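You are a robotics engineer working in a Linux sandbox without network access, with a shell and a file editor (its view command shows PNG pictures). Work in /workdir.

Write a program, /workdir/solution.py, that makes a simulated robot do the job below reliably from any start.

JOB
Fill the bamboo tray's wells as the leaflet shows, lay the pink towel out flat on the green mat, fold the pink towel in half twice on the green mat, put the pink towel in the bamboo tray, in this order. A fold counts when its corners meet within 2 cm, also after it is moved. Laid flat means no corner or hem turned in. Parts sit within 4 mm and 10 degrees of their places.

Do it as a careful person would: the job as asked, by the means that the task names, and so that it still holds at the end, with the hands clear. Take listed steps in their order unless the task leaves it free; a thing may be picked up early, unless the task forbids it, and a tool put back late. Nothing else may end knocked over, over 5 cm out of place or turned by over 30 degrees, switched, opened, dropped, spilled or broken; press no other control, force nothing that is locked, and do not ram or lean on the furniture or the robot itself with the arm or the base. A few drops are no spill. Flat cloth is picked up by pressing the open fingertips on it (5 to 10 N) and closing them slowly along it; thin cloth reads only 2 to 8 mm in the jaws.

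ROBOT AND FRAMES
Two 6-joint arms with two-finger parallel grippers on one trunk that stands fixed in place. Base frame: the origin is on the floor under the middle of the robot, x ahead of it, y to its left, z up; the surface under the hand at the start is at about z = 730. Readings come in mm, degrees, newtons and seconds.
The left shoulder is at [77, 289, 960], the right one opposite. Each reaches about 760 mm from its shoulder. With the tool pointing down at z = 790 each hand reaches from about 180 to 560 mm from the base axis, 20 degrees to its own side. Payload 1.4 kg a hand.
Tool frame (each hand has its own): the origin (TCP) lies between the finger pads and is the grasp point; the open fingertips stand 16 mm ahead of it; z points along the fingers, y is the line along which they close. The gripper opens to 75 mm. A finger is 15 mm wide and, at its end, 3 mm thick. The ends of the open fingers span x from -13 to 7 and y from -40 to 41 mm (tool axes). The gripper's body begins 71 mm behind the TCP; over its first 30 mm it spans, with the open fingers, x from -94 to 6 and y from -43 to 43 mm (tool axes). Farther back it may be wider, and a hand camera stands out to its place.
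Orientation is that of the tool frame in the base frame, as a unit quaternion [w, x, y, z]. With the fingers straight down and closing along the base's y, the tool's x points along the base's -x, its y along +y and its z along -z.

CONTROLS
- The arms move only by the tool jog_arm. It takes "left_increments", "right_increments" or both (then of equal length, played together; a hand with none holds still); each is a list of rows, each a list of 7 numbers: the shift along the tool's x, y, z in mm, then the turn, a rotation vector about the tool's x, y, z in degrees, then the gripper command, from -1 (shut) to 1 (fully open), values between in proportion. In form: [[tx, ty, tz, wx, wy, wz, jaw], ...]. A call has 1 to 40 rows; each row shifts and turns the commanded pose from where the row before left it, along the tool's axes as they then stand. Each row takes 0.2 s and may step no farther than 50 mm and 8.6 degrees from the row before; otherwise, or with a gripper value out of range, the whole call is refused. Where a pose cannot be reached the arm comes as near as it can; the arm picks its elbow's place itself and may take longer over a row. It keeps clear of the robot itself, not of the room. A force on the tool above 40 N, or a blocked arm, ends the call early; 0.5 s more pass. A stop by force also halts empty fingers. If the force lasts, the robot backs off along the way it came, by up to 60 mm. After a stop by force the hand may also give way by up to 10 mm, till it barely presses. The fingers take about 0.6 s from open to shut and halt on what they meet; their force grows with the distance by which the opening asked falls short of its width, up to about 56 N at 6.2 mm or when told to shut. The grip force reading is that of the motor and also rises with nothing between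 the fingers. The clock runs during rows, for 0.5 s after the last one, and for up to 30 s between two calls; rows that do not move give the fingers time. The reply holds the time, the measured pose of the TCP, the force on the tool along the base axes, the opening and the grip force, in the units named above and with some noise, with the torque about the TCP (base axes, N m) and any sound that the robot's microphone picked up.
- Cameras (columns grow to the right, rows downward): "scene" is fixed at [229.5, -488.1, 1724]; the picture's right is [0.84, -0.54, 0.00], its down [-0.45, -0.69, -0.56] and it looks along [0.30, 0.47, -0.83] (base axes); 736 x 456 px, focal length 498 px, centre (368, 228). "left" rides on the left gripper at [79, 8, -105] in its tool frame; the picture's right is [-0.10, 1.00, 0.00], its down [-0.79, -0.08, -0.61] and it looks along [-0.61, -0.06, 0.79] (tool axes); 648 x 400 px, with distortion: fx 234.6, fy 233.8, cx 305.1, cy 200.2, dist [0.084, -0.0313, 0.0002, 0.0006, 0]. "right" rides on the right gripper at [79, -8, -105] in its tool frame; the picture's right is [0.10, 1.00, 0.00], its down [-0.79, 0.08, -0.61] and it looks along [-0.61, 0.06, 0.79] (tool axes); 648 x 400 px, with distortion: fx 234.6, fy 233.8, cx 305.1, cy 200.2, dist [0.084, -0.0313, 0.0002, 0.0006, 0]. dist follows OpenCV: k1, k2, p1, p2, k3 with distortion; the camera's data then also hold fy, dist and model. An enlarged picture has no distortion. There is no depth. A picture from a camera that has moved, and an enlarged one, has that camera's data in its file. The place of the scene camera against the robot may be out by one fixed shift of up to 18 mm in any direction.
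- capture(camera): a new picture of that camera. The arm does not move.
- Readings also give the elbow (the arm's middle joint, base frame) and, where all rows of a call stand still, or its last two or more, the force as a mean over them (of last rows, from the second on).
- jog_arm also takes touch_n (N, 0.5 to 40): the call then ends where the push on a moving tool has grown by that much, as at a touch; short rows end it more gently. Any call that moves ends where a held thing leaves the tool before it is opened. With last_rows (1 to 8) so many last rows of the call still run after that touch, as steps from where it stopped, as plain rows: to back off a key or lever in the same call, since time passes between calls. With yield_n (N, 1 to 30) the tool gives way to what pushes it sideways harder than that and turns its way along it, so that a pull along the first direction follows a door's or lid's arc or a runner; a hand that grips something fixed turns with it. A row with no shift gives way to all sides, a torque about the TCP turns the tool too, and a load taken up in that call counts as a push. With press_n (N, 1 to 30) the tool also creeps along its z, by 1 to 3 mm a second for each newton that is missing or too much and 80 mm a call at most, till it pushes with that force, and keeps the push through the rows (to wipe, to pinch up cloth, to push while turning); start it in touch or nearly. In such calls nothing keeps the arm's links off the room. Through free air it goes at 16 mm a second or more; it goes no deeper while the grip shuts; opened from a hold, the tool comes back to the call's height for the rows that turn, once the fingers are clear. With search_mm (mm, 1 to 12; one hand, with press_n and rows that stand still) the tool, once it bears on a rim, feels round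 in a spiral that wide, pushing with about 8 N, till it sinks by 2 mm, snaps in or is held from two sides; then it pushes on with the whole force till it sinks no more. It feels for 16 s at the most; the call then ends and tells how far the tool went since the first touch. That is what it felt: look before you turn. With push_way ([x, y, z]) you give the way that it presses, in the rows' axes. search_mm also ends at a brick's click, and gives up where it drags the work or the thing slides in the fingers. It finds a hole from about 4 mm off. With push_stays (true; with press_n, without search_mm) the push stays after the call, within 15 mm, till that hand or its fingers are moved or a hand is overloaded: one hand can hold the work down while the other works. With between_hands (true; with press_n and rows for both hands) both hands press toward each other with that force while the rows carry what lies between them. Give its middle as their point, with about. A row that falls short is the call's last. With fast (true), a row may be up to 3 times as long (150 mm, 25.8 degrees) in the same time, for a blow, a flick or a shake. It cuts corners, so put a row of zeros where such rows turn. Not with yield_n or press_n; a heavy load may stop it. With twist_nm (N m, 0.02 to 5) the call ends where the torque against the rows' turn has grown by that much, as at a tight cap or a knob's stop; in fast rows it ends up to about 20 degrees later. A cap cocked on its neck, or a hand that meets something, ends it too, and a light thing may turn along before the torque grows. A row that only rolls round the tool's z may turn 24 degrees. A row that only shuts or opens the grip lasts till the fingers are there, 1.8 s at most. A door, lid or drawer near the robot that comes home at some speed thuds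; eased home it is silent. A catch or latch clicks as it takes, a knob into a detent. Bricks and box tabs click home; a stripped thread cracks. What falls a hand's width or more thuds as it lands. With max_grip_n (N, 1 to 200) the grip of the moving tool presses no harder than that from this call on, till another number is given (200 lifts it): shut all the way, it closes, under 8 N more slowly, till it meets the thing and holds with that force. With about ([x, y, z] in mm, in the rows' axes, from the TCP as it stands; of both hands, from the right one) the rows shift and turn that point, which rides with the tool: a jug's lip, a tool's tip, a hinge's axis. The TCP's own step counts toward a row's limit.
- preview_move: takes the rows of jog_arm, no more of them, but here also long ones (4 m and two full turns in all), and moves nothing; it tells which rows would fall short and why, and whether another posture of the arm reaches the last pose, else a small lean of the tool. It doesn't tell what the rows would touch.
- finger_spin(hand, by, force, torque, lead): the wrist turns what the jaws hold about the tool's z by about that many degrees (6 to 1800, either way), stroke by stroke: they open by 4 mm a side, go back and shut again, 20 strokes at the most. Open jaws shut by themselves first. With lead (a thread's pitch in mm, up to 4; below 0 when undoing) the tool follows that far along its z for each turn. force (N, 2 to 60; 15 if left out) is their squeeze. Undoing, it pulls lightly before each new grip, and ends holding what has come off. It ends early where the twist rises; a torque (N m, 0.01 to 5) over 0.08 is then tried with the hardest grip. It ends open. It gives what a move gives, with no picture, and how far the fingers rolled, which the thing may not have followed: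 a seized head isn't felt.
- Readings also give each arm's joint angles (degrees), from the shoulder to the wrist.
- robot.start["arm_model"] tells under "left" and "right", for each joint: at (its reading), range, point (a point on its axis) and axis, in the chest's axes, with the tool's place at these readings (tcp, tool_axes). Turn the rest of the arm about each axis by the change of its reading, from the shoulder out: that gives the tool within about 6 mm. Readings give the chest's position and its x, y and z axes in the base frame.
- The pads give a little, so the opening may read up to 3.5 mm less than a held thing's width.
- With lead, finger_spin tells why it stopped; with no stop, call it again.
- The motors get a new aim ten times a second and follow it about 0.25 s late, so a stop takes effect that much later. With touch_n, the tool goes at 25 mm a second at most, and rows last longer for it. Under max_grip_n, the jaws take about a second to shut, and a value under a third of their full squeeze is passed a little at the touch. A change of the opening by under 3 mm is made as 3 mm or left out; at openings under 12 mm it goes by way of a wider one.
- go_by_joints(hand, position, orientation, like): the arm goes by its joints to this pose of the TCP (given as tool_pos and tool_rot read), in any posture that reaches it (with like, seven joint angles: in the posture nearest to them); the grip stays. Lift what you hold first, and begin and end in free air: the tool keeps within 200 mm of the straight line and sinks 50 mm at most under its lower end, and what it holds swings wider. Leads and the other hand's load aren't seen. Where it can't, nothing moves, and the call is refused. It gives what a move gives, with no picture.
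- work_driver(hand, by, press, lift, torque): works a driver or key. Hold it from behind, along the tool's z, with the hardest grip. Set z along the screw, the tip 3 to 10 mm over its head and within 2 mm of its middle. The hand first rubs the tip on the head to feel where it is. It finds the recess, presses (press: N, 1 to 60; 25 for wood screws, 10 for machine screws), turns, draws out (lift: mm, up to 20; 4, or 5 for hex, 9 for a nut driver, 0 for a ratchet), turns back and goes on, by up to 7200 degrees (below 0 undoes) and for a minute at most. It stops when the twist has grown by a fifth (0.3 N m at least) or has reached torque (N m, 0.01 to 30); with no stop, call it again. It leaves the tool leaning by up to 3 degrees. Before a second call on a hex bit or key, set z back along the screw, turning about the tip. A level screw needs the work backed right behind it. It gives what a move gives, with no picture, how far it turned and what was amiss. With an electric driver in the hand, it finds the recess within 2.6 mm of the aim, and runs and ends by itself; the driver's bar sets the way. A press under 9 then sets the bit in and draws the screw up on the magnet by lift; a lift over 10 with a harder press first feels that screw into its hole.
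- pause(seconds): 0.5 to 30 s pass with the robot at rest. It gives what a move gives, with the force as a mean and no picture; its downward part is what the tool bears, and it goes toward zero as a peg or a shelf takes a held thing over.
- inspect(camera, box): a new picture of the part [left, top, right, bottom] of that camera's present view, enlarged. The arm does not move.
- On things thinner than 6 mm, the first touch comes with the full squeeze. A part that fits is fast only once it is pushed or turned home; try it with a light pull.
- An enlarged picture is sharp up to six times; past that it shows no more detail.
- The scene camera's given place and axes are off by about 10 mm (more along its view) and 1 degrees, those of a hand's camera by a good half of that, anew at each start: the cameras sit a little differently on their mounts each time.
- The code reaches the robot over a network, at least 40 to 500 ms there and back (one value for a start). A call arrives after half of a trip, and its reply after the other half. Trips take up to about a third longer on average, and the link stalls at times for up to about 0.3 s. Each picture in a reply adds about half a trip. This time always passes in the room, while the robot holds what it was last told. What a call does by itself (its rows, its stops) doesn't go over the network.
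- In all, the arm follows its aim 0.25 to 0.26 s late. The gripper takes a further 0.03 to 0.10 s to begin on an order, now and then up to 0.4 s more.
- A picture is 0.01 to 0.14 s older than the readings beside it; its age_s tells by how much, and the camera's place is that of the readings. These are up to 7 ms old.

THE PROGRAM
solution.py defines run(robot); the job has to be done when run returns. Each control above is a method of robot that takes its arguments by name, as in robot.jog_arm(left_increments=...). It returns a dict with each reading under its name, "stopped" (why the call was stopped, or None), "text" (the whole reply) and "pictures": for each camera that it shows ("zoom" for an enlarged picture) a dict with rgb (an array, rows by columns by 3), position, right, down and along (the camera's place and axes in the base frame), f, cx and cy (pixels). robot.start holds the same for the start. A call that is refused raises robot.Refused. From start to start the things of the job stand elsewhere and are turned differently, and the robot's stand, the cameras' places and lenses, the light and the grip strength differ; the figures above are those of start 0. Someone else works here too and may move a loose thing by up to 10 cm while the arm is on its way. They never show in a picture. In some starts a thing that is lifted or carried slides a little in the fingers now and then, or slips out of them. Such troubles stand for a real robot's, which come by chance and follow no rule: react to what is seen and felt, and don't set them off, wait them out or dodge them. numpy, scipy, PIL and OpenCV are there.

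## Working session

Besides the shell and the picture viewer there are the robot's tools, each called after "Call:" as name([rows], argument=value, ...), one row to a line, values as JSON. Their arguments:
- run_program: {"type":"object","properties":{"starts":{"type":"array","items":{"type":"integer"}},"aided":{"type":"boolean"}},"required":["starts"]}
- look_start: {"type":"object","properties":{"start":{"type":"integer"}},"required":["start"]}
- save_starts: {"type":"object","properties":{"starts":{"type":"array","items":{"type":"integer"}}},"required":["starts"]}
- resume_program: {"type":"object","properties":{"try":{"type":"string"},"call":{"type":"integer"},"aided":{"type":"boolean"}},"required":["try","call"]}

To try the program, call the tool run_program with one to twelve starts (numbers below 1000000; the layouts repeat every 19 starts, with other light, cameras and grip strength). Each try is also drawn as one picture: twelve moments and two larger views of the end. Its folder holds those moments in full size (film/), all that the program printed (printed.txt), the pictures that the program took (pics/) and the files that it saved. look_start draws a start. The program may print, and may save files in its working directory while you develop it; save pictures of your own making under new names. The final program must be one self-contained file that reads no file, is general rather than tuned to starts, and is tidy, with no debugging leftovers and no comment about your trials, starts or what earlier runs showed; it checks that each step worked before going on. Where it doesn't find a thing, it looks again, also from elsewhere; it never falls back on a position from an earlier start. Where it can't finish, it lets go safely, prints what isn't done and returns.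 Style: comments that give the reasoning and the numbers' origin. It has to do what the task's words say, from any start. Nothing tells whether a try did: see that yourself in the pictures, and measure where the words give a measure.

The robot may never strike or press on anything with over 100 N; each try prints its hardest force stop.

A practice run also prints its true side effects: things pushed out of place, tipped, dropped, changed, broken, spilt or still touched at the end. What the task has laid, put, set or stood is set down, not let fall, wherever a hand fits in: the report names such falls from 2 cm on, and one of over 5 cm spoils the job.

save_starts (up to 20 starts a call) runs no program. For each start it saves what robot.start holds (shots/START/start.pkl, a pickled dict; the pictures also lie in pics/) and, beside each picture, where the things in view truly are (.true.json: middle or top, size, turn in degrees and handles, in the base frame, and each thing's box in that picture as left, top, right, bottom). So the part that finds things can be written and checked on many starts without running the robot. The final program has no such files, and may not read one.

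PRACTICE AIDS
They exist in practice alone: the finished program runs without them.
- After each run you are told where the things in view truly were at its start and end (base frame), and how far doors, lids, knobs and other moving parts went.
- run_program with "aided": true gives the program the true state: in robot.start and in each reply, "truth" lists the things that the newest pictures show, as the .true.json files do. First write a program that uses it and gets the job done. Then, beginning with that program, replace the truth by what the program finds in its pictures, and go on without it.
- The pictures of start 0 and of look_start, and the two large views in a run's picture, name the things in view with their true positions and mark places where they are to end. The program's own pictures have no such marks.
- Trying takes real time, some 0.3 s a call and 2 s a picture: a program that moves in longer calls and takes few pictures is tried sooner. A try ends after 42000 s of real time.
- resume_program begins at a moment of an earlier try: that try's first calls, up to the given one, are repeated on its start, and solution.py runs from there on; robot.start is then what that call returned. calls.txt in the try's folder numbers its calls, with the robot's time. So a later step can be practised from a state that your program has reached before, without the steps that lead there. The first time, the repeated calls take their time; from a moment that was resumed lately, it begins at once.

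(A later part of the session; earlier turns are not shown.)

```bash
cd /workdir && cat t99.py && cat fl.py && cat t92.py && cat build.py && cat qs.py
```

```text
import pickle,numpy as np,itertools,sys
from lib import *
import matplotlib; matplotlib.use('Agg'); import matplotlib.pyplot as plt
np.set_printoptions(suppress=True,linewidth=200,precision=2)
R=pickle.load(open('flips.pkl','rb')); rows=[]
for d in R:
    B,S,E,U=(d[k][d['idx']] for k in 'BSEU'); al=unit(at_height(B[0]+B[1]-B[2]-B[3],0)); A=np.stack([al,np.cross(al,Z)]).T
    m=lambda P:(P[:2]@A).mean(0)
    q=(U-U[0])@A
    if d['back'] or abs(q[3,0]-q[2,0])>30 or abs(q[1]).max()>20 or abs((B[2]-B[3])@A).max()>14 or q[3,2-2]>q[2,0] or abs(q[2]).max()>40: continue
    rows.append(dict(run=int(d['run'][:3]),S=q[1,0]+q[2,0]-q[3,0],late=(m(U)-m(E))[0],drag=(m(B)-m(E))[0],in3=((d['t0']-B[2])@A)[0],in4=((d['t0']-B[3])@A)[0],x3=((d['t0']-B[2])@A)[1],we=d['we'],w0=d['w0'],L3=q[2,0],c=(q[2,0]+q[3,0])/2,S0=((B[1]-B[0]+B[3]-B[2])@A)[0],s=((S[2]-S[3])@A)[0]))
X={k:np.array([r[k] for r in rows]) for k in rows[0]}
def fit(y,names):
    M=np.c_[np.ones(len(y)),np.column_stack([X[n]-X[n].mean() for n in names])]; w=np.ones(len(y))
    for _ in range(10):
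        b=np.linalg.lstsq(M*w[:,None],y*w,rcond=None)[0]; r=y-M@b; w=1/np.sqrt(1+(r/6)**2)
    se=r.std()*np.sqrt(np.diag(np.linalg.inv(M.T@M)))
    return ' '.join(f'{n} {x:.2f}±{e:.2f}' for n,x,e in zip(['c']+names,b,se))+f" sd {y.std():.1f} -> {r.std():.1f}"
X['new']=1.0*(X['run']==108)
print(len(rows))
for names in(['late'],['drag'],['late','drag'],['late','drag','new'],['late','drag','in3','in4','new'],['late','drag','in3','in4','we','x3','S0','s','new'],['late','c','new']): print(fit(X['S'],names))
fig,ax=plt.subplots(1,3,figsize=(15,4.6))
for a,k in zip(ax,('late','drag','in4')):
    for r in sorted(set(X['run'])): m=X['run']==r; a.scatter(X[k][m],X['S'][m],label=r,s=25)
    a.set_xlabel(k); a.grid()
ax[0].legend(); plt.tight_layout(); plt.savefig('v/a.png',dpi=80)
"""table of all flips with true layer identities -> flips.pkl"""
import pickle,glob,sys,numpy as np,re
from lib import *
def corners(k):
    for t in k['truth'] or []:
        if t['name']=='pink towel' and 'own_corners' in t: return np.array(t['own_corners'],float)
def matc(k):
    for t in k['truth']:
        if t['name']=='green mat' and 'top' in t: return np.array(t['top'],float)
def cal(k,mat): return to_base(mat,corners(k)-at_height(matc(k),0))
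def rows(runs):
  out=[]
  for r in runs:
    for f in sorted(glob.glob(f'runs/{r}_*/kept.pkl')):
        K=pickle.load(open(f,'rb')); log=open(f.replace('kept.pkl','log.txt')).read().split('\n')
        for i,k in enumerate(K):
            if k['tag']!='unrolled': continue
            si=next(j for j in range(i,-1,-1) if K[j]['tag']=='shut'); s=K[si]
            b=next(x for x in K[si::-1] if x['tag']=='cloth'); e=next(x for x in K[i::-1] if x['tag']=='end')
            mat=k['state'][Calibration.MAT]; B,S,E,U=(cal(x,mat) for x in(b,s,e,k))
            o=np.argsort(B[:,1]); R,L=o[:2],o[2:]
            hem={0:1,1:0,2:3,3:2}
            L1,L2=sorted(L,key=lambda j:B[j,2]+U[j,2]+E[j,2]+B[hem[j],2]-0.3*U[hem[j],2]); L4,L3=hem[L1],hem[L2]
            d=dict(run=f.split('/')[1],n=k['n'],B=B,S=S,E=E,U=U,idx=[L1,L2,L3,L4],t0=s['tip'],w0=s['width'],te=e['tip'],we=e['width'])
            d['back']=any(x['tag']=='end' for x in K[max(0,si-14):si] if x['n']>s['n']-45)
            nxt=next((j for j in range(i+1,len(K)) if K[j]['tag']=='unrolled'),len(K))
            fr=next((j for j in range(i,nxt) if K[j]['tag']=='free'),None)
            if fr is not None:
                sj=next(j for j in range(fr,-1,-1) if K[j]['tag']=='shut'); cj=next(j for j in range(sj,-1,-1) if K[j]['tag']=='cloth')
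                d.update(T=cal(K[fr],mat),P=cal(K[cj],mat),PS=cal(K[sj],mat),tp=K[sj]['tip'],wp=K[sj]['width'],outP=K[cj]['outline'])
                tj=next((j for j in range(fr,nxt) if K[j]['tag']=='cloth'),None)
                if tj: d.update(T2=cal(K[tj],mat),outT=K[tj]['outline'])
            uj=next((j for j in range(i,nxt) if K[j]['tag']=='cloth'),None)
            if uj: d.update(outU=K[uj]['outline'],U2=cal(K[uj],mat))
            d['outB']=b['outline']; out.append(d)
  return out
if __name__=='__main__':
    R=rows(sys.argv[1:]); pickle.dump(R,open('flips.pkl','wb')); print(len(R))
import pickle,numpy as np,itertools,sys
from lib import *
np.set_printoptions(suppress=True,linewidth=200,precision=1)
R=pickle.load(open('flips.pkl','rb')); rows=[]
for d in R:
    B,S,E,U=(d[k][d['idx']] for k in 'BSEU'); al=unit(at_height(B[0]+B[1]-B[2]-B[3],0)); A=np.stack([al,np.cross(al,Z)]).T
    dr=((B[0]+B[1]-S[0]-S[1])/2@A); q=(U-U[0])@A; late=((E[0]+E[1]-U[0]-U[1])/2@A); mid=((S[0]+S[1]-E[0]-E[1])/2@A)
    r=dict(run=d['run'][:3]+'_'+d['run'][9:],drag=dr[0],mid=mid[0],late=late[0],in3=(d['t0']-B[2])@A,in4=(d['t0']-B[3])@A,s3=(d['t0']-S[2])@A,s4=(d['t0']-S[3])@A,z3=S[2,2]-730,z4=S[3,2]-730,tz=d['t0'][2]-730,w0=d['w0'],we=d['we'],q=q,te=(d['te']-E[1])@A,e3=(E[2]-d['te']),e4=(E[3]-d['te']),back=d['back'])
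    rows.append(r)
if __name__=='__main__':
  for r in sorted([r for r in rows if r['run'][:3] in sys.argv[1:] and not r['back']],key=lambda r:r['drag']):
    f=lambda v:','.join(f'{x:.0f}' for x in np.ravel(v))
    print(f"{r['run']:8} dr{r['drag']:.0f}/{r['mid']:.0f}/{r['late']:.0f} in3 {f(r['in3'])} in4 {f(r['in4'])} s3 {f(r['s3'])},{r['z3']:.0f} s4 {f(r['s4'])},{r['z4']:.0f} tz{r['tz']:.0f} w{r['w0']:.1f},{r['we']:.1f} te {f(r['te'])} L3 {f(r['q'][2])} L4 {f(r['q'][3])}")
import sys,glob,re
mode=sys.argv[1] if len(sys.argv)>1 else 'dev'
parts=sorted(glob.glob('p[1-8]_*.py'))
body=''.join(open(p).read() for p in parts)
if mode=='final':
    src=open('p0_doc.py').read()+body+open('p9_run.py').read()
    src=''.join(l for l in src.splitlines(True) if not l.rstrip().endswith('# DEV'))
else:
    src=open('devhead.py').read()+body+open('exphead.py').read()+open('p9_run.py' if mode=='dev' else mode).read()
    src+='''
_run=run
def run(robot):
    try: _run(robot)
    except Exception as e: note(_tb.format_exc()); print('EXC',repr(e)[:200])
    finally: finish()
'''
open('solution.py','w').write(src); compile(src,'solution.py','exec')
open('lib.py','w').write('def note(*a):\n    if VERBOSE[0]: print(*a)\nVERBOSE=[0]\ndef keep(*a,**k): pass\n'+body)
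"""qs.py run...: one line per fold attempt"""
import re,glob,sys
for f in sorted(sum((glob.glob(f'runs/{r}_*/log.txt') for r in sys.argv[1:]),[])):
    L=open(f).read().split('\n'); out=f.split('/')[1][2:].replace('start','')
    for l in L:
        t=l.split(' ',2)[-1]
        q=lambda:' '.join(f'{a},{b}' for a,b,c in re.findall(r'\((-?\d+), (-?\d+), (-?\d+)\)',t)[1:])+' m'+t.split('max ')[1]
        if t.startswith('VAR'): out+=' '+t[4:].replace('skew ','k')
        elif t.startswith('PAIR'): pass
        elif t.startswith('TOW '): out+=' T'
        elif t.startswith('SPREAD'): out+=' '+('O' if 'True' in t else 'I')+('' if '(27, 27)' in t or '(' not in t else t[t.index('('):].replace(' ',''))
        elif t.startswith('HEAD'): out+=' H'+t.split()[1]+':'
        elif t.startswith('SCRAMBLE'): out+=' |'+t.split()[1]
        elif t.startswith('SLIPPED'): out+='slip'
        elif t.startswith('RIM'): out+=' rim'
        elif t.startswith('FLAT'): out+='*'
        elif t.startswith('LEAN'): out+=' |F'
        elif t.startswith('F1'): out+=' '+','.join(t.split()[1:])
        elif t.startswith('W '): pass
        elif t.startswith('Q unrolled'): out+=' |U '+q()
        elif t.startswith('Q before'): out+=' |B '+q()
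        elif t.startswith('Q free'): out+=' |T '+q()
        elif t.startswith('GAP'): out+=' g'+t.split()[1]
        elif t.startswith('UNDO'): out+=' ||undo'+t.split()[2]
        elif t.startswith('BACK'): out+=' BACK'+t.split()[1]
        elif t.startswith('SHAKE'): out+=' H'
        elif t.startswith('END drag'): out+=' d%.0f'%float(t.split()[2])
        elif t.startswith('OPEN'): out+=' O'
        elif t.startswith('ONE'): out+=' ONE'
        elif t.startswith('SHEET 0'): out+=' '+t.split()[3]
        elif t.startswith('TROUBLE'): out+=' !'
    print(out)
```

```bash
cd /workdir && sed -i '/matplotlib/d;/plt\./d;/^for a,k in zip(ax/d;/a\.scatter/d;/a\.set_xlabel/d;/^fig,ax/d' t99.py && python t99.py; python qs.py 104 105 106 108 | cut -c1-420
```

```text
99
c 13.80±0.40 late -0.25±0.08 sd 4.2 -> 4.0
c 13.92±0.40 drag 0.32±0.08 sd 4.2 -> 3.9
c 13.90±0.39 late -0.09±0.09 drag 0.26±0.09 sd 4.2 -> 3.9
c 14.04±0.38 late 0.05±0.10 drag 0.38±0.09 new 4.19±1.19 sd 4.2 -> 3.8
c 14.09±0.36 late 0.02±0.09 drag 0.27±0.09 in3 -0.20±0.13 in4 -0.30±0.14 new 3.64±1.15 sd 4.2 -> 3.6
c 14.15±0.34 late -0.01±0.09 drag 0.20±0.10 in3 -0.44±0.17 in4 0.21±0.19 we -0.40±0.48 x3 0.07±0.09 S0 0.37±0.18 s -0.29±0.06 new 2.80±1.13 sd 4.2 -> 3.4
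c 13.95±0.38 late 0.07±0.11 c 0.21±0.06 new 3.87±1.21 sd 4.2 -> 3.8
4_59 34 T 64 O(75,27) 110 O 111 I 113* |F 10,-11 5,-6 d15 |U 5,-6 -2,-14 -16,-9 m21 g12.5 ||undo3.8 57 O 61 I 111 Oslip 61 H 50 O 74 I 108 O 112* |F -1,-10 5,-6 d16 |U -2,-10 -13,-19 -23,-14 m27 g7.4 |B -2,-9 -14,-19 -33,-16 m37 |T 5,-9 -12,-15 -25,-13 m30 g2.9
4_61 34 T 63 rim rim rim 65 O 114 O 115* |F 3,-13 6,-6 d18 BACK6.7 d17 |U 3,-13 10,-13 -3,-9 m16 g-0.1 ||undo3.3 51 O 65 I 79 O 88 I 114* |F 3,-7 -2,-6 d18 BACK7.6 d5 |U -34,11 -41,5 -19,2 m41 g17.0 |B -35,10 -42,3 -26,0 m42 |T -30,13 -38,3 -18,3 m38 g2.6
4_64 30 T 64 O 115* |F 6,-10 8,-7 d13 |U 5,-9 -1,-7 -9,-2 m16 g7.0 ||undo5.2 55 O 59 I 54 H 49 I 75 O 71 I 113* |F 0,18 3,-14 d18 BACK8.8 d15 |U 2,19 11,3 -1,16 m19 g16.3 |B 2,19 10,1 -5,11 m19 |T 14,25 22,9 10,20 m28 g4.7
4_65 34 T 60 O 114 I 112* |F -14,17 -15,41 d12 |U -13,17 -2,1 -16,43 m46 g2.4 ||undo3.1 47 H 54 I 78 H 46 O 75 H 50 O 83 H 46 O 113* I 112* |F 2,-5 -3,-15 d14 |U -3,-15 -10,-12 -69,-1 m69 |B -2,-15 -9,-13 -18,-12 m22 |T 12,-6 0,-7 -6,-6 m18 |B 10,-9 -2,-7 -8,-5 m18 rim |B 10,-9 -2,-7 -8,-4 m18 rim |B 10,-9 -2,-7 -8,-4 m18 rim |B 10,-9 -2,-7 -8,-4 m18 rim |B 10,-9 -2,-7 -8,-5 m18 rim |B 10,-9 -2,-7 -8,-4 m18 rim |B 10
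4_67 35 T 56 O 109 O 116* |F 7,-4 9,-8 d16 |U 6,-3 -6,-11 -12,-6 m18 g18.3 ||undo3.7 48 I 113* |F 5,-9 8,-11 d14 |U 7,-8 -2,-19 -9,-13 m19 g10.0 |B 6,-8 -3,-21 -15,-15 m23 |T 7,-5 -6,-22 -12,-11 m23 g3.1
4_68
4_69 32 T 57 H 47 H 34 T 23 T 25 T 37 T 27 T 31 T 28 T 24 T 30 T 24 T 33 T 23 T 27 T 37 T 33 T 60 I 105 O 111* |F 2,-14 0,-7 d17 |U 0,-6 -2,0 -9,10 m18 |B 0,-6 -2,-1 -15,7 m20 |T 13,-2 6,4 1,8 m16 g1.6
4_70 30 T 59 O(27,50) 109 O 111 111 O 112 I 91 H 51 O 89 I 110 O 116* |F 1,-9 7,-4 d13 |U 1,-8 3,-9 -14,-11 m18 g15.0 |B 0,-8 2,-11 -17,-12 m21 |T 10,-12 5,-17 -10,-15 m20 g2.4
4_71 32 T 62 O 107 I 113* |F 4,-10 4,-5 d13 |U 4,-9 -1,-11 -11,-8 m15 g13.5 ||undo4.8 47 I 65 I(27,100) 100 O 116* |F 4,-11 3,-8 d15 |U 3,-7 -8,3 1,-3 m14 g13.8 |B 2,-8 -16,0 -1,-5 m20 |T 16,1 11,-5 -3,-11 m22 g4.2
4_73 29 T 54 O 115* |F 4,-10 8,-6 d14 |U 4,-10 -2,-13 -9,-11 m14 g12.0 ||undo5.0 48 I 63 I 66 I(27,100) 92 I 115* |F 7,-9 5,-8 d15 |U 5,-8 -5,-10 -11,-2 m17 g15.8 |B 6,-8 -5,-10 -13,-4 m19 |T 9,-8 1,-16 -8,-15 m18 g3.2
4_75 35 T 63 O 116* |F 2,-7 8,-2 d16 |U 2,-7 -10,-12 -15,-8 m17 g2.7 ||undo5.0 51 O 65 O(100,27) 61 I 81 O 87 I(27,50) 115* |F -1,-5 5,-7 d15 |U 0,-5 9,-3 -6,5 m17 g-0.7 |B -1,-5 6,-3 -13,1 m20 |T 6,0 12,1 -4,11 m19 g2.1
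4_77 28 T 63 O 115* |F 3,-9 6,-6 d19 BACK7.1 d8 |U 3,-9 24,-3 11,-3 m24 g9.0 ||undo4.1 54 O 64 65 I 113* |F -7,-26 -1,-8 d16 |U -1,-8 17,6 -1,16 m24 ||undo4.1 52 O 59 H 26 T 32 T 26 T 45 O 68 O(100,100) 65 I 72 H 42 O 74 I 68 O 70 H 47 H
5_78 36 T 65 Oslip 39 H 50 O 83 I 113* |F 2,-11 1,-12 d12 |U 1,-11 5,-6 -8,-1 m14 g13.9 |B 1,-11 5,-6 -12,-3 m18 |T 4,-11 9,-10 -5,-3 m16 g15.7 ||undo3.8 41 I 60 64 O 111 O 115* |F 2,-7 7,-2 d9 |U 1,-7 2,-4 -10,-1 m12 g12.2 |B 0,-7 1,-5 -12,-4 m13 |T 8,-2 2,-6 -6,-8 m15 g15.2
5_79 31 T 70 O 115* |F 1,-10 6,-7 d18 |U 1,-10 -4,4 10,3 m16 g15.8 |B 1,-9 -9,-1 9,1 m19 |T 21,-18 34,-9 21,-8 m35 g35.2 ||undo3.7 45 48 48 H 52 O 76 I 93 I 97 I 101 100 I 101 I 106 H 38 I 42 Oslip 35 T 35 H 48 I 105 O
5_80 33 T 59 O 109 O 113* |F 1,-12 3,-9 d10 |U 0,-12 -9,-10 -18,-2 m20 g20.1 ||undo3.8 54 Islip ! 85 I(27,100)slip 55 H 66 O 83 O(27,100) 80 I 106 O 114* |F -1,-6 5,-6 d30 |U -1,-5 23,9 0,14 m28 g27.8 |B -2,-6 22,5 -2,10 m27 |T 20,3 -4,-5 4,10 m25 g24.7
5_81 33 T 61 O(50,27) 114* |F 3,-10 5,-7 d14 |U 4,-9 -11,-14 -17,-9 m21 g21.0 ||undo2.3 25 T 49 O 77 O(100,100) 62 O(100,27) 74 H 52 O 72 O(100,100) 67 H 63 H 64 H 48 H 54 O 77 I 86 I(27,100) 98 O 100 I 114* |F -1,-9 -1,-14 d19 |U -2,-12 12,-5 -10,0 m23 g22.6
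5_82 33 T 59 I 57 H 62 H 41 I 45 I(100,100) 39 H 46 H 60 H 45 I 77 I(100,100) 68 H 56 56 O 68 I 73 70 H 38 H 30 H 33 H 54 O 79 I 112* |F 1,-23 0,-10 d18 |U -1,-11 23,5 2,19 m30
5_83 30 T 65 O 116* |F 2,-8 6,-14 d11 |U 2,-7 -5,-1 -11,11 m22 g22.2 ||undo3.5 55 I 114* |F 2,-7 -3,-13 d18 |U 19,3 -2,-12 2,9 m26 g25.8 ||undo3.5 43 44 I 68 O 114* |F -2,-9 5,-8 d9 |U -2,-9 3,0 -12,2 m15 g15.1 |B -3,-10 2,-2 -18,-3 m19 |T 7,-6 11,-2 -2,3 m14 g13.6
5_84 35 T 64 O 114* Islip 63 H 63 H 62 H 49 H 49 O 89 H 59 O 115* |F 3,-10 -4,14 d17 |U 2,-10 10,-1 -7,7 m19 g19.2 ||undo3.6 55 I 114* |F 4,-7 1,-10 d17 |U 1,-10 -10,-5 -16,0 m20 g19.7 |B 0,-10 -11,-6 -19,-3 m20 |T 13,-8 0,-7 -7,-5 m20 g20.4
5_85 30 T 56 O 114* |F 2,-7 5,-4 d12 |U 1,-6 4,-1 -10,-2 m14 g14.0 |B 1,-7 3,-3 -15,-4 m18 |T 12,-8 13,-10 -2,-15 m16 g16.4 ||undo4.8 52 I 62 O 114* |F 0,-9 3,-6 d10 |U 0,-8 0,0 -34,2 m35 g35.4 ||undo3.7 52 I 67 I 107 O 114* |F -2,-8 1,-3 d8 |U -2,-7 -7,-2 -22,-3 m22 g22.2 |B -2,-8 -8,-3 -23,-3 m24 |T 8,-2 5,-1 -8,-6 m16 g16.5
5_87 36 T 64 Oslip 35 H 33 H 43 O 68 I 114* |F 1,-5 5,-17 d23 |U 0,-4 23,6 6,17 m25 g25.1 ||undo3.8 42 I 78 O(27,50) 112 I 113* |F 3,-13 2,-10 d11 |U 2,-10 -3,-6 -10,5 m19 g19.2 ||undo3.8 45 I 86 O(27,50) 114* |F 1,-5 5,-9 d13 |U 1,-6 -4,-3 -12,3 m16 g15.8 |B 1,-6 -5,-3 -22,-2 m24 |T 13,-3 8,0 -7,-3 m20 g20.0
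5_88 33 T 59 H 52 I 76 O 115* |F 1,-8 -1,-5 d6 |U -2,-5 -2,0 -14,6 m16 g16.3 |B -2,-5 -2,0 -18,3 m19 |T 4,-4 2,3 -10,11 m21 g20.5 ||undo3.8 49 I 78 O 113* |F 2,-10 -1,-6 d14 |U -1,-6 7,10 -4,15 m21 g21.2 ||undo4.8 53 I 60 O 64 I 71 O 71 I 112* |F -2,-7 0,-10 d13 |U -2,-7 4,1 -8,7 m15 g15.2 |B -2,-6 3,1 -11,4 m14 |T 5,-6 7,-2 -6,4 m15 g14.9
5_90 32 T 62 O 115* |F 4,-7 7,-6 d13 |U 4,-7 -3,-5 -10,2 m16 g16.1 |B 3,-8 -4,-4 -14,-1 m18 |T -12,6 -4,0 -9,4 m13 g13.0 ||undo3.6 43 I(27,75) 62 O 115* |F 3,-6 -1,-8 d16 |U -3,-9 16,7 -4,10 m25 g25.5 ||undo3.6 41 I 78 O(27,50) 116* |F -2,-6 5,-6 d22 |U -1,-5 20,2 7,5 m22 g22.5 |B -2,-5 19,0 7,2 m22 |T -1,-5 18,-3 8,0 m19 g19.2
5_96 31 T 63 O 117* |F -5,18 2,-12 d12 |U 2,-12 8,-5 -5,11 m25 g24.7 ||undo3.8 47 I 98 ! 102 O 115* |F -1,15 2,-12 d26 |U 1,-12 26,-1 8,9 m28 g27.7 ||undo3.8 49 I 113* |F -1,-13 6,-10 d15 |U -2,-13 8,1 -5,7 m20 g20.2 ||undo2.4 49 I 114* |F 5,-6 -1,-18 d22 |U -4,-16 22,1 3,7 m31 g30.8 |B -3,-16 21,1 0,4 m30 |T 2,-11 20,-2 3,8 m20 g20.1
6_100 32 T 56 O 106 O 113* |F -2,16 2,-6 55 32 d17 |U 0,-6 13,1 -9,9 m23 g24.2 ||undo3.0 45 I 111* |F 0,-9 7,-2 49 32 d13 |U 1,-8 4,5 -10,2 m15 g16.3
6_101 34 T 58 O(75,27) 110 I 113 O 115* |F 0,-8 3,-5 49 32 d22 |U -2,-8 15,0 -7,-2 m22 g24.3 ||undo2.8 51 I 114* |F 1,-6 3,-9 55 32 d25 |U 0,-6 24,14 5,17 m31 g29.9
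6_102 30 T 64 O 113* |F 2,-7 5,-8 49 32 d14 |U -7,-10 13,7 -6,9 m26 g24.8 ||undo2.6 53 O 79 I 112* |F -1,-7 -1,-7 49 32 d33 |U 22,8 -2,-6 3,12 m28 g27.1
6_103 34 T 59 O !
6_104 30 T 57 O 114 O 115* |F 3,-7 6,-5 49 32 d21 |U -3,-8 8,0 -19,2 m27 g28.3 ||undo4.8 54 I 114* |F -1,-3 -4,-10 55 32 d19 |U -3,-9 21,-9 -3,-7 m24 g25.7
6_105 35 T 56 O 110 O 115* |F 2,-8 4,-4 55 32 d17 |U -1,-8 7,-5 -9,-3 m16 g16.6 ||undo3.7 50 I 104 O 97 I 103 O 93 I 102 O 99 H 43 O
6_106 35 T 66 O 111 O 115* |F 1,-6 2,-3 49 32 BACK4.6 49 32 d9 |U 0,-5 2,-18 -67,0 m72 g45.9 ||undo1.5 49 I 115* |F 2,-4 -1,-8 55 32 d13 |U -5,-8 14,-3 -7,-3 m21 g21.1
6_107 32 T 62 O 114* |F -3,-11 3,-4 49 32 d18 |U -3,-9 17,-13 6,-12 m21 g12.0 ||undo2.7 48 I 114* |F 0,-3 -1,-8 49 32 d12 |U 17,-1 -4,-8 -2,-2 m22 g23.1 ||undo3.1 60 I 113* |F 1,-11 1,-6 49 32 d18 |U 1,-10 19,-11 6,-7 m21 g13.6
6_108 31 T 69 O(27,75) 106 O 116* |F 3,-6 6,-4 49 32 d30 |U 2,-7 19,0 -50,9 m69 g44.0 ||undo3.4 62 I 115* |F 2,-6 6,-5 49 32 d21 |U -7,-10 16,-1 -4,-3 m25 g24.4
6_97 35 T 65 O 116* |F 0,-6 2,-5 49 32 d19 |U -1,-5 -72,5 -48,-3 m72 g18.9 T 30 H 47 44 O 69 I 113* |F 0,-11 4,-8 55 32 d19 |U -1,-10 19,-16 8,-9 m25 g12.6
6_98 32 T 61 O 115* |F 0,-4 4,-7 49 32 d29 |U 0,-3 24,8 8,14 m26 g25.9 ||undo5.0 48 I 116* |F 2,-6 -1,-11 49 32 d20 |U 26,0 -2,-10 13,-2 m30 g30.4 ||undo3.8 50 I 74 Oslip 27 T 39 H 63 Oslip
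6_99 33 T 63 Oslip 37 H 47 H 38 O 116* |F 3,-5 4,-6 55 32 d21 |U 2,-6 -83,2 -52,-3 m85 g28.6 ||undo4.0 55 I 114* |F -2,-7 1,-3 49 32 d18 |U 16,-4 -4,-8 1,-5 m20 g17.5
8_124 36 T 58 O 115* |F 6,-6 8,-7 d11 |U 5,-6 -3,1 11,0 m14 g15.5 |B 6,-7 -9,-2 10,-2 m19 |T -4,-10 1,-11 17,-13 m21 g17.7 ! 26 ! 30 ! 26 ! 29 ! 26 ! 26
8_126 32 T 55 O 106 O 116* |F -6,9 3,-6 d12 |U -1,-7 10,5 -11,6 m21 g22.7 ||undo3.5 41 I 105 O 114* |F -1,-7 3,-5 BACK3.8 d5 |U -4,-8 5,-14 -79,-3 m84 g0.5 |B -4,-8 4,-15 -18,-17 m24
8_129 30 T 55 O 110 O 116* |F -7,10 4,-8 d4 |U -152,-56 2,-8 1,-1 m162 ||undo3.5 46 I 90 O 112 112 I 114* |F 1,-9 5,-9 d12 |U 0,-9 12,1 -8,2 m20 g19.8
8_131 33 T 63 O 115* |F 2,-5 5,-1 BACK4.0 d5 |U 1,-5 0,-5 -10,-4 m11 g12.1 |B 0,-4 -1,-5 -14,-7 m16 |T 3,15 -2,-5 -9,-7 m25 g8.1 ! 26 ! 27 ! 27 ! 25 ! 26
8_133 35 T 58 O 108 I 112* |F -3,-13 1,-7 BACK4.3 d4 |U -5,-13 -50,-18 -29,-17 m53 g29.7 ||undo5.1 60 I 112* |F 0,-8 -2,-10 d5 |U -2,-9 16,-7 -1,-4 m18 g17.6 |B -3,-10 16,-9 -2,-4 m18 |T 12,-5 17,-9 6,-16 m19 g29.4
8_136 33 T 63 O 115* |F 3,-7 6,-7 BACK3.8 d11 |U -6,-8 12,-4 -16,-4 m28 g28.5 ||undo3.1 54 55 O 67 O(27,100) 64 63 H 48 I 56 I(27,100) 57 I(27,100) 53 H 51 H 58 O
8_137 33 T 64 O 113* |F 3,-5 6,-2 BACK4.1 d6 |U -1,-7 1,-10 -17,-14 m22 g19.1 ||undo3.1 58 I 113 O 110* |F -5,11 4,-7 BACK4.1 d13 |U 0,-9 13,-3 -46,2 m59 g47.8 ||undo4.1 56 I 114* |F 3,-10 -1,-7 d19 |U -6,-7 7,-7 -15,-8 m22 g24.0
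8_138 34 T 58 O 117* |F -6,8 4,-6 d9 |U 3,-6 11,-2 -2,-1 m13 g14.3 |B 4,-6 11,-4 -5,-4 m15 |T -5,-6 10,-14 -7,-17 m18 g18.5 T 27 H 47 H 62 O 72 O(100,100) 68 I 115 O 115* |F -1,-7 2,-7 d14 |U -4,-7 8,4 -14,5 m22 g22.5
8_139 33 T 57 O(75,27) 110 I 113* |F -1,-17 4,-10 BACK4.0 d4 |U -7,-16 -9,-18 -24,-17 m29 g29.8 ||undo3.2 41 I 114 O 115* |F 3,-3 -1,-9 BACK4.0 d9 |U -3,-8 -17,-15 1,-11 m23 g18.1 |B -3,-8 -21,-19 1,-11 m28 |B -18,-41 -3,-11 3,-28 m44 |T -22,-25 -13,-14 -14,-43 m45
8_140 31 T 66 O 115* |F 2,-7 6,-6 d5 |U 2,-7 5,-2 -16,-12 m23 g20.9 ||undo3.5 57 I 113* |F 1,-6 2,-10 d8 |U 1,-10 11,-11 -5,-9 m16 g15.9 |B 2,-11 11,-12 -5,-10 m16 |T -6,-16 -1,-20 -12,-23 m26 g12.7 ! 25 ! 25
8_141 34 T 63 O 115* I 113* I 111* |F 2,22 -3,-9 d12 |U -4,-8 4,-5 -17,8 m25 g25.0 ||undo4.0 48 I 115* |F 2,-12 -2,-10 BACK4.4 d6 |U -10,-11 7,-9 -16,-11 m23 g24.6 T 30 H 49 O 78 H 44 O 72 H
8_142 29 T 56 O 114* |F 0,-7 4,-4 BACK4.1 d7 |U -4,-9 -2,-14 -23,-14 m26 g21.9 ||undo3.5 44 I 89 O 114* |F 2,-4 -2,-7 d15 |U -2,-7 3,-6 -7,-6 m10 g10.2 |B -2,-8 -18,-10 1,-7 m21 |T 0,-10 -10,-29 -3,-20 m31
```

```bash
cd /workdir && diff <(sed -n '/^FLAP_INSET/,/^def unfold/p' p6_105.txt) <(sed -n '/^FLAP_INSET/,/^def unfold/p' p6_cloth.py) | grep '^<' ; cat exphead.py | head -120
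```

```text
< FLAP_INSET, FLAP_SIDE, FLAP_OPENING = 30, 60, 54
<         """Let go, the ridge and the flap beyond it unroll by their length less what has slipped
<         under the fingertips. The farther the hand leans over, the less the two layers part in doing
<         so; 55 degrees is all that the gripper's body allows at the table."""
<         goal = inside(corner, hem, 11.5 - FLAP_INSET - FLAP_OPENING / 2)
<         return [(start + part * (goal - start) + z * Z, leaning(attitude(bearing(heading)), np.cross(heading, Z), lean))
<                 for part, z, lean in stages for heading in [(1 - part) * -axes[:, 0] + part * hem]]
<     # The pinch drags the strip by about 15 mm, so its left end is measured when the hand is nearly there.
<     if bring(rig, {"left": way(corner, hems[1], (0.2, 88, 16), (0.45, 110, 38), (0.75, 82, 55),
<                                (0.9, 52, 55), (0.99, 36, 55))}, 100, rest=2):
<         down, = way(corner, hem, (1, 23, 55))
<         if bring(rig, {"left": [down]}, 40, rest=1):
<             rig.settle({"left": within_reach(rig, "left", *down)}, 2, 2)
<             note("W", rig.width["left"], tip_of(rig, "left") - down[0])  # DEV
<             let_go(rig, ["left"])
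<             dev_look(rig, "unrolled", strip.along)  # DEV
def corners(): return truth('pink towel','own_corners')
def tw(tag):
    if not _D['truth']: return
    C=corners(); note('TOWEL',tag,C.round().astype(int).tolist(),truth('pink towel','lies_open'),'top',truth('pink towel','top_z'),'sides',[int(length(C[i]-C[(i+1)%4])) for i in range(4)],[int(length(C[i]-C[i+2])) for i in range(2)])
def shot(rig,tag,P=None,rad=330):
    scene(rig,tag,corners().mean(0) if P is None else P,rad); tw(tag)
def ccal(rig): return to_base(rig.calibration.mat,corners()-at_height(truth('green mat','top'),0))
def own(rig,hand,tag): keep(tag,rig.snap(hand,(145,50,465,250)))
def park(rig,h): rig.travel({h:mirrored(h,(330,300,1230),0,45,0)})
NAMES=['base coat bottle','colour coat bottle','gloss coat bottle','nail oil bottle','sanding block']
USE_TRUTH=[False]
def dev_in_tray(rig,name):
    """true place of a thing, carried over to the calibration's frame by way of the tray"""
    T=truth('bamboo tray'); tp=vec(T[0],T[1],float(truth('bamboo tray','yaw')))
    for t in _D['truth']:
        if t['name']=='bamboo tray' and 'centre' in t: tp[2]=t['yaw']
    return to_base(rig.calibration.tray,from_base(tp,truth(name)))
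def dev_spots(rig,spots,first=0):
    if not _D['truth'] or any(truth(n) is None for n in NAMES): return spots
    tr=[dev_in_tray(rig,n)-37*Z for n in NAMES[first:first+len(spots)]]
    note('SPOTERR',[((f-t)[:2].round().astype(int).tolist(),round(float(s),2)) for (f,s),t in zip(spots,tr)])
    return [(at_height(t,ground_at(rig.calibration.tray,t)),1) for t in tr] if USE_TRUTH[0] else spots
def dev_held(rig,held,tag,number=None,look=False):
    f=held.foot(); s=''; t=''
    if number is not None: s=(f-well_of(rig.calibration,number))@turn(Z*rig.calibration.tray[2])
    if look and _D['truth']:
        n=NAMES[PARTS.index(held.part)]
        t=('true centre-model',(dev_in_tray(rig,n)-37*Z-f)@rig.pose(held.hand)[1],'tilt',truth(n,'tilt'))
    note('HELD',tag,'w',rig.width[held.hand],held.foot_in_tool if tag=='gripped' else s,'F',rig.reply.get(held.hand+'_ft_force'),*t)
def variant(**d):
    L=open('/workdir/queue.txt').read().strip().split('\n'); open('/workdir/queue.txt','w').write('\n'.join(L[1:]))
    v=eval('dict('+L[0]+')'); note('VAR',v); d.update(v); return type('V',(),d)
def old(rig): rig.calibration.empty_wells=set(range(5)); rig.standing=[(0,0,*TRAY_HALF)]
def quad(tag,ref=0,order=(0,3,2,1),way=Y):
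    """corners from bottom to top: (along way, across, height)"""
    C=corners(); s=np.cross(way,Z); P=C[:,:2]; mx=max(length(P[i]-P[j]) for i in range(4) for j in range(4))
    note('Q',tag,*[(int(round((C[k]-C[ref])@way)),int(round((C[k]-C[ref])@s)),int(C[k][2]-730)) for k in order],'max',int(round(mx)),'ref',C[ref][:2].round())
def dev_quad(tag,way):
    if not _D['truth']: return
    C=corners(); o=np.argsort(C[:,2]); s=np.cross(way,Z); P=C[:,:2]; mx=max(length(P[i]-P[j]) for i in range(4) for j in range(4))
    note('Q',tag,*[(int(round((C[k]-C[o[0]])@way)),int(round((C[k]-C[o[0]])@s)),int(C[k][2]-730)) for k in o],'max',int(round(mx)))
def dev_pinch(rig,hand,tag,p):
    s=''
    if tag=="shut": keep(tag,rig.snap(hand),tip=tip_of(rig,hand),width=rig.width[hand])
    if _D['truth'] and tag!='above':
        C=ccal(rig); t=tip_of(rig,hand); A=rig.pose(hand)[1]; h=unit(at_height(-A[:,0],0))
        for k in np.argsort(length(C-t))[:2]:
            if length(C[k]-t)<170: s+=f' c{k}'+str(vec((C[k]-t)@h,(C[k]-t)@np.cross(Z,h),C[k][2]-730).round())
    if tag!='above': note('PINCH',hand,tag,tip_of(rig,hand)-p,'w',rig.width[hand],s)
def dev_hang(rig):
    for hand in HANDS:
        keep('hang',rig.snap(hand),tip=tip_of(rig,hand),width=rig.width[hand])
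    if not _D['truth']: return True
    for hand in HANDS:
        C=ccal(rig); t=tip_of(rig,hand)
        note('HANG',hand,*[f'c{k}'+str((C[k]-t).round())+f' {length(C[k]-t):.0f}' for k in np.argsort(length(C-t))[:2]])
    return True
def dev_sheet(rig,done,cloth,sh):
    note('SHEET',done,'area',int(cloth.area/1000),'L',sh.lengths.round(),'W',sh.widths.round(),'gaps',sh.gaps.ravel().round(),'wav',round(float(sh.waviness),1),'mid',sh.middle[:2].round(),'dir',round(bearing(sh.along)))
    if not _D['truth']: return
    tw('seen'); C=corners()
    if done==1:
        for k in np.argsort(C[:,2])[:4]:
            j=min((j for j in range(4) if j!=k),key=lambda j:length(C[j]-C[k]))
            if (C[j][2],j)>(C[k][2],k): note('F1',round(float((C[j]-C[k])@sh.along)),round(float((C[j]-C[k])@sh.across)))
    if done>=2: dev_quad('seen',sh.along)
def dev_look(rig,tag,along,hand='left'):
    if _D['truth']: keep(tag,rig.snap(hand),tip=tip_of(rig,hand),width=rig.width[hand]); dev_quad(tag,along)
def dev_end(rig,strip,guess,seen,swing):
    if not _D['truth']: return
    C=ccal(rig); A=np.stack([strip.along,strip.across]).T; _KEPT[-1].update(tag='end',tip=tip_of(rig,'left'),width=rig.width['left'])
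    note('END','drag',(strip.corners[1,0]-seen)@strip.along,'w',rig.width['left'],'seen-guess',(seen-guess)@A,'swing',swing,'true-seen',[((C[k]-seen)@A).round() for k in np.argsort(C[:,2])[:2]])
def qpinch(rig,hand,point,axes,opening,force):
    rig.travel({hand: tip_pose(point + 60 * Z, axes)}, {hand: opening})
    above = tip_pose(point + (18 + 10 * abs(axes[2, 0]) + opening / 2 * abs(axes[2, 1])) * Z, axes)
    rig.move({hand: [above]}, 120, {hand: opening}); rig.settle({hand: above}, within=1.5, tries=2)
    for _ in range(4):
        before = tip_of(rig, hand)[2]
        press_down(rig, hand, force, [opening] * 8)
        if tip_of(rig, hand)[2] > before - 1.5 or tip_of(rig, hand)[2] < MAT_Z + 2: break
    openings = np.linspace(opening, 0, 9)[1:]
    while len(openings) and not press_down(rig, hand, force, openings):
        openings = openings[1:][openings[1:] < rig.width[hand] - 2]
def dev_regrip(rig,hand,force):
    g=lambda:(rig.width[hand],rig.reply[hand+'_gripper_force'])
    if rig.width[hand]<1 or g()[1]>30: return
    a=g(); rig.grip({hand:0},max_grip_n=45); b=g(); c=None
    if b[1]<30:
        rig.grip({hand:0},max_grip_n=200); press_down(rig,hand,force,[14,0,0]); c=g()
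    note('REGRIP',a,b,c)
def dev_fold(rig,tag):
    if not _D['truth']: return True
    C=ccal(rig); s=''
    for h in HANDS:
        t=tip_of(rig,h); ks=[k for k in range(4) if (C[k][1]>C[:,1].mean())==(h=='left')]
        if tag=='hang': _D[h]=sorted(ks,key=lambda k:length(C[k]-t))
        a,b=_D[h]; s+=f' | {h[0]} w{rig.width[h]} '+(f'held{(C[a]-t).round()} ' if tag in('hang','down') else '')+(f'top-bot {(C[a]-C[b])[:2].round()} z{C[a][2]-730:.0f},{C[b][2]-730:.0f}' if tag in('down','free') else f'low{(C[b]-730*Z).round()}')
    note('FOLD',tag,s)
    if hasattr(rig,'scene0') and tag in _D.get('show',()): scene(rig,tag,at_height(C.mean(0),780),300)
    return True
def dev_below(rig,below):
    if _D['truth']: note('BELOW',*[None if below[h] is None else (below[h]-ccal(rig)[_D[h][1]]).round() for h in HANDS])
def dev_span(rig,tag):
    note('SPAN',tag,length(tip_of(rig,'left')-tip_of(rig,'right')),*[(rig.width[h],rig.reply[h+'_gripper_force'],rig.reply[h+'_ft_force'][1]) for h in HANDS]); tw(tag); return True
def dev_f1(rig,tag):
    note('LEAN',*[round(float(np.degrees(np.arcsin(-rig.pose(h)[1][0,2])))) for h in HANDS])

def dev_true_gap():
    if not _D['truth']: return None
    P=corners()[:,:2]; return max(length(a-b) for a in P for b in P)
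def last_cloth(run,call,rig):
    K=_pk.load(open(f'/workdir/runs/{run}/kept.pkl','rb')); d=[k for k in K if k['tag']=='cloth' and k['n']<=call][-1]
    c=Cloth.__new__(Cloth); c.outline=d['outline']; c.area=d['area']; c.z=d['outline'][0,2]; c.mat=rig.calibration.mat.copy(); return c
def layers(): 
    if 'order' not in _D: _D['order']=np.argsort(corners()[:,2])
    return _D['order']
def lq(tag,way):
    C=corners(); o=layers(); s=np.cross(way,Z); P=C[:,:2]; mx=max(length(P[i]-P[j]) for i in range(4) for j in range(4))
    note('Q',tag,*[(int(round((C[k]-C[o[0]])@way)),int(round((C[k]-C[o[0]])@s)),int(C[k][2]-730)) for k in o],'max',int(round(mx)))
```

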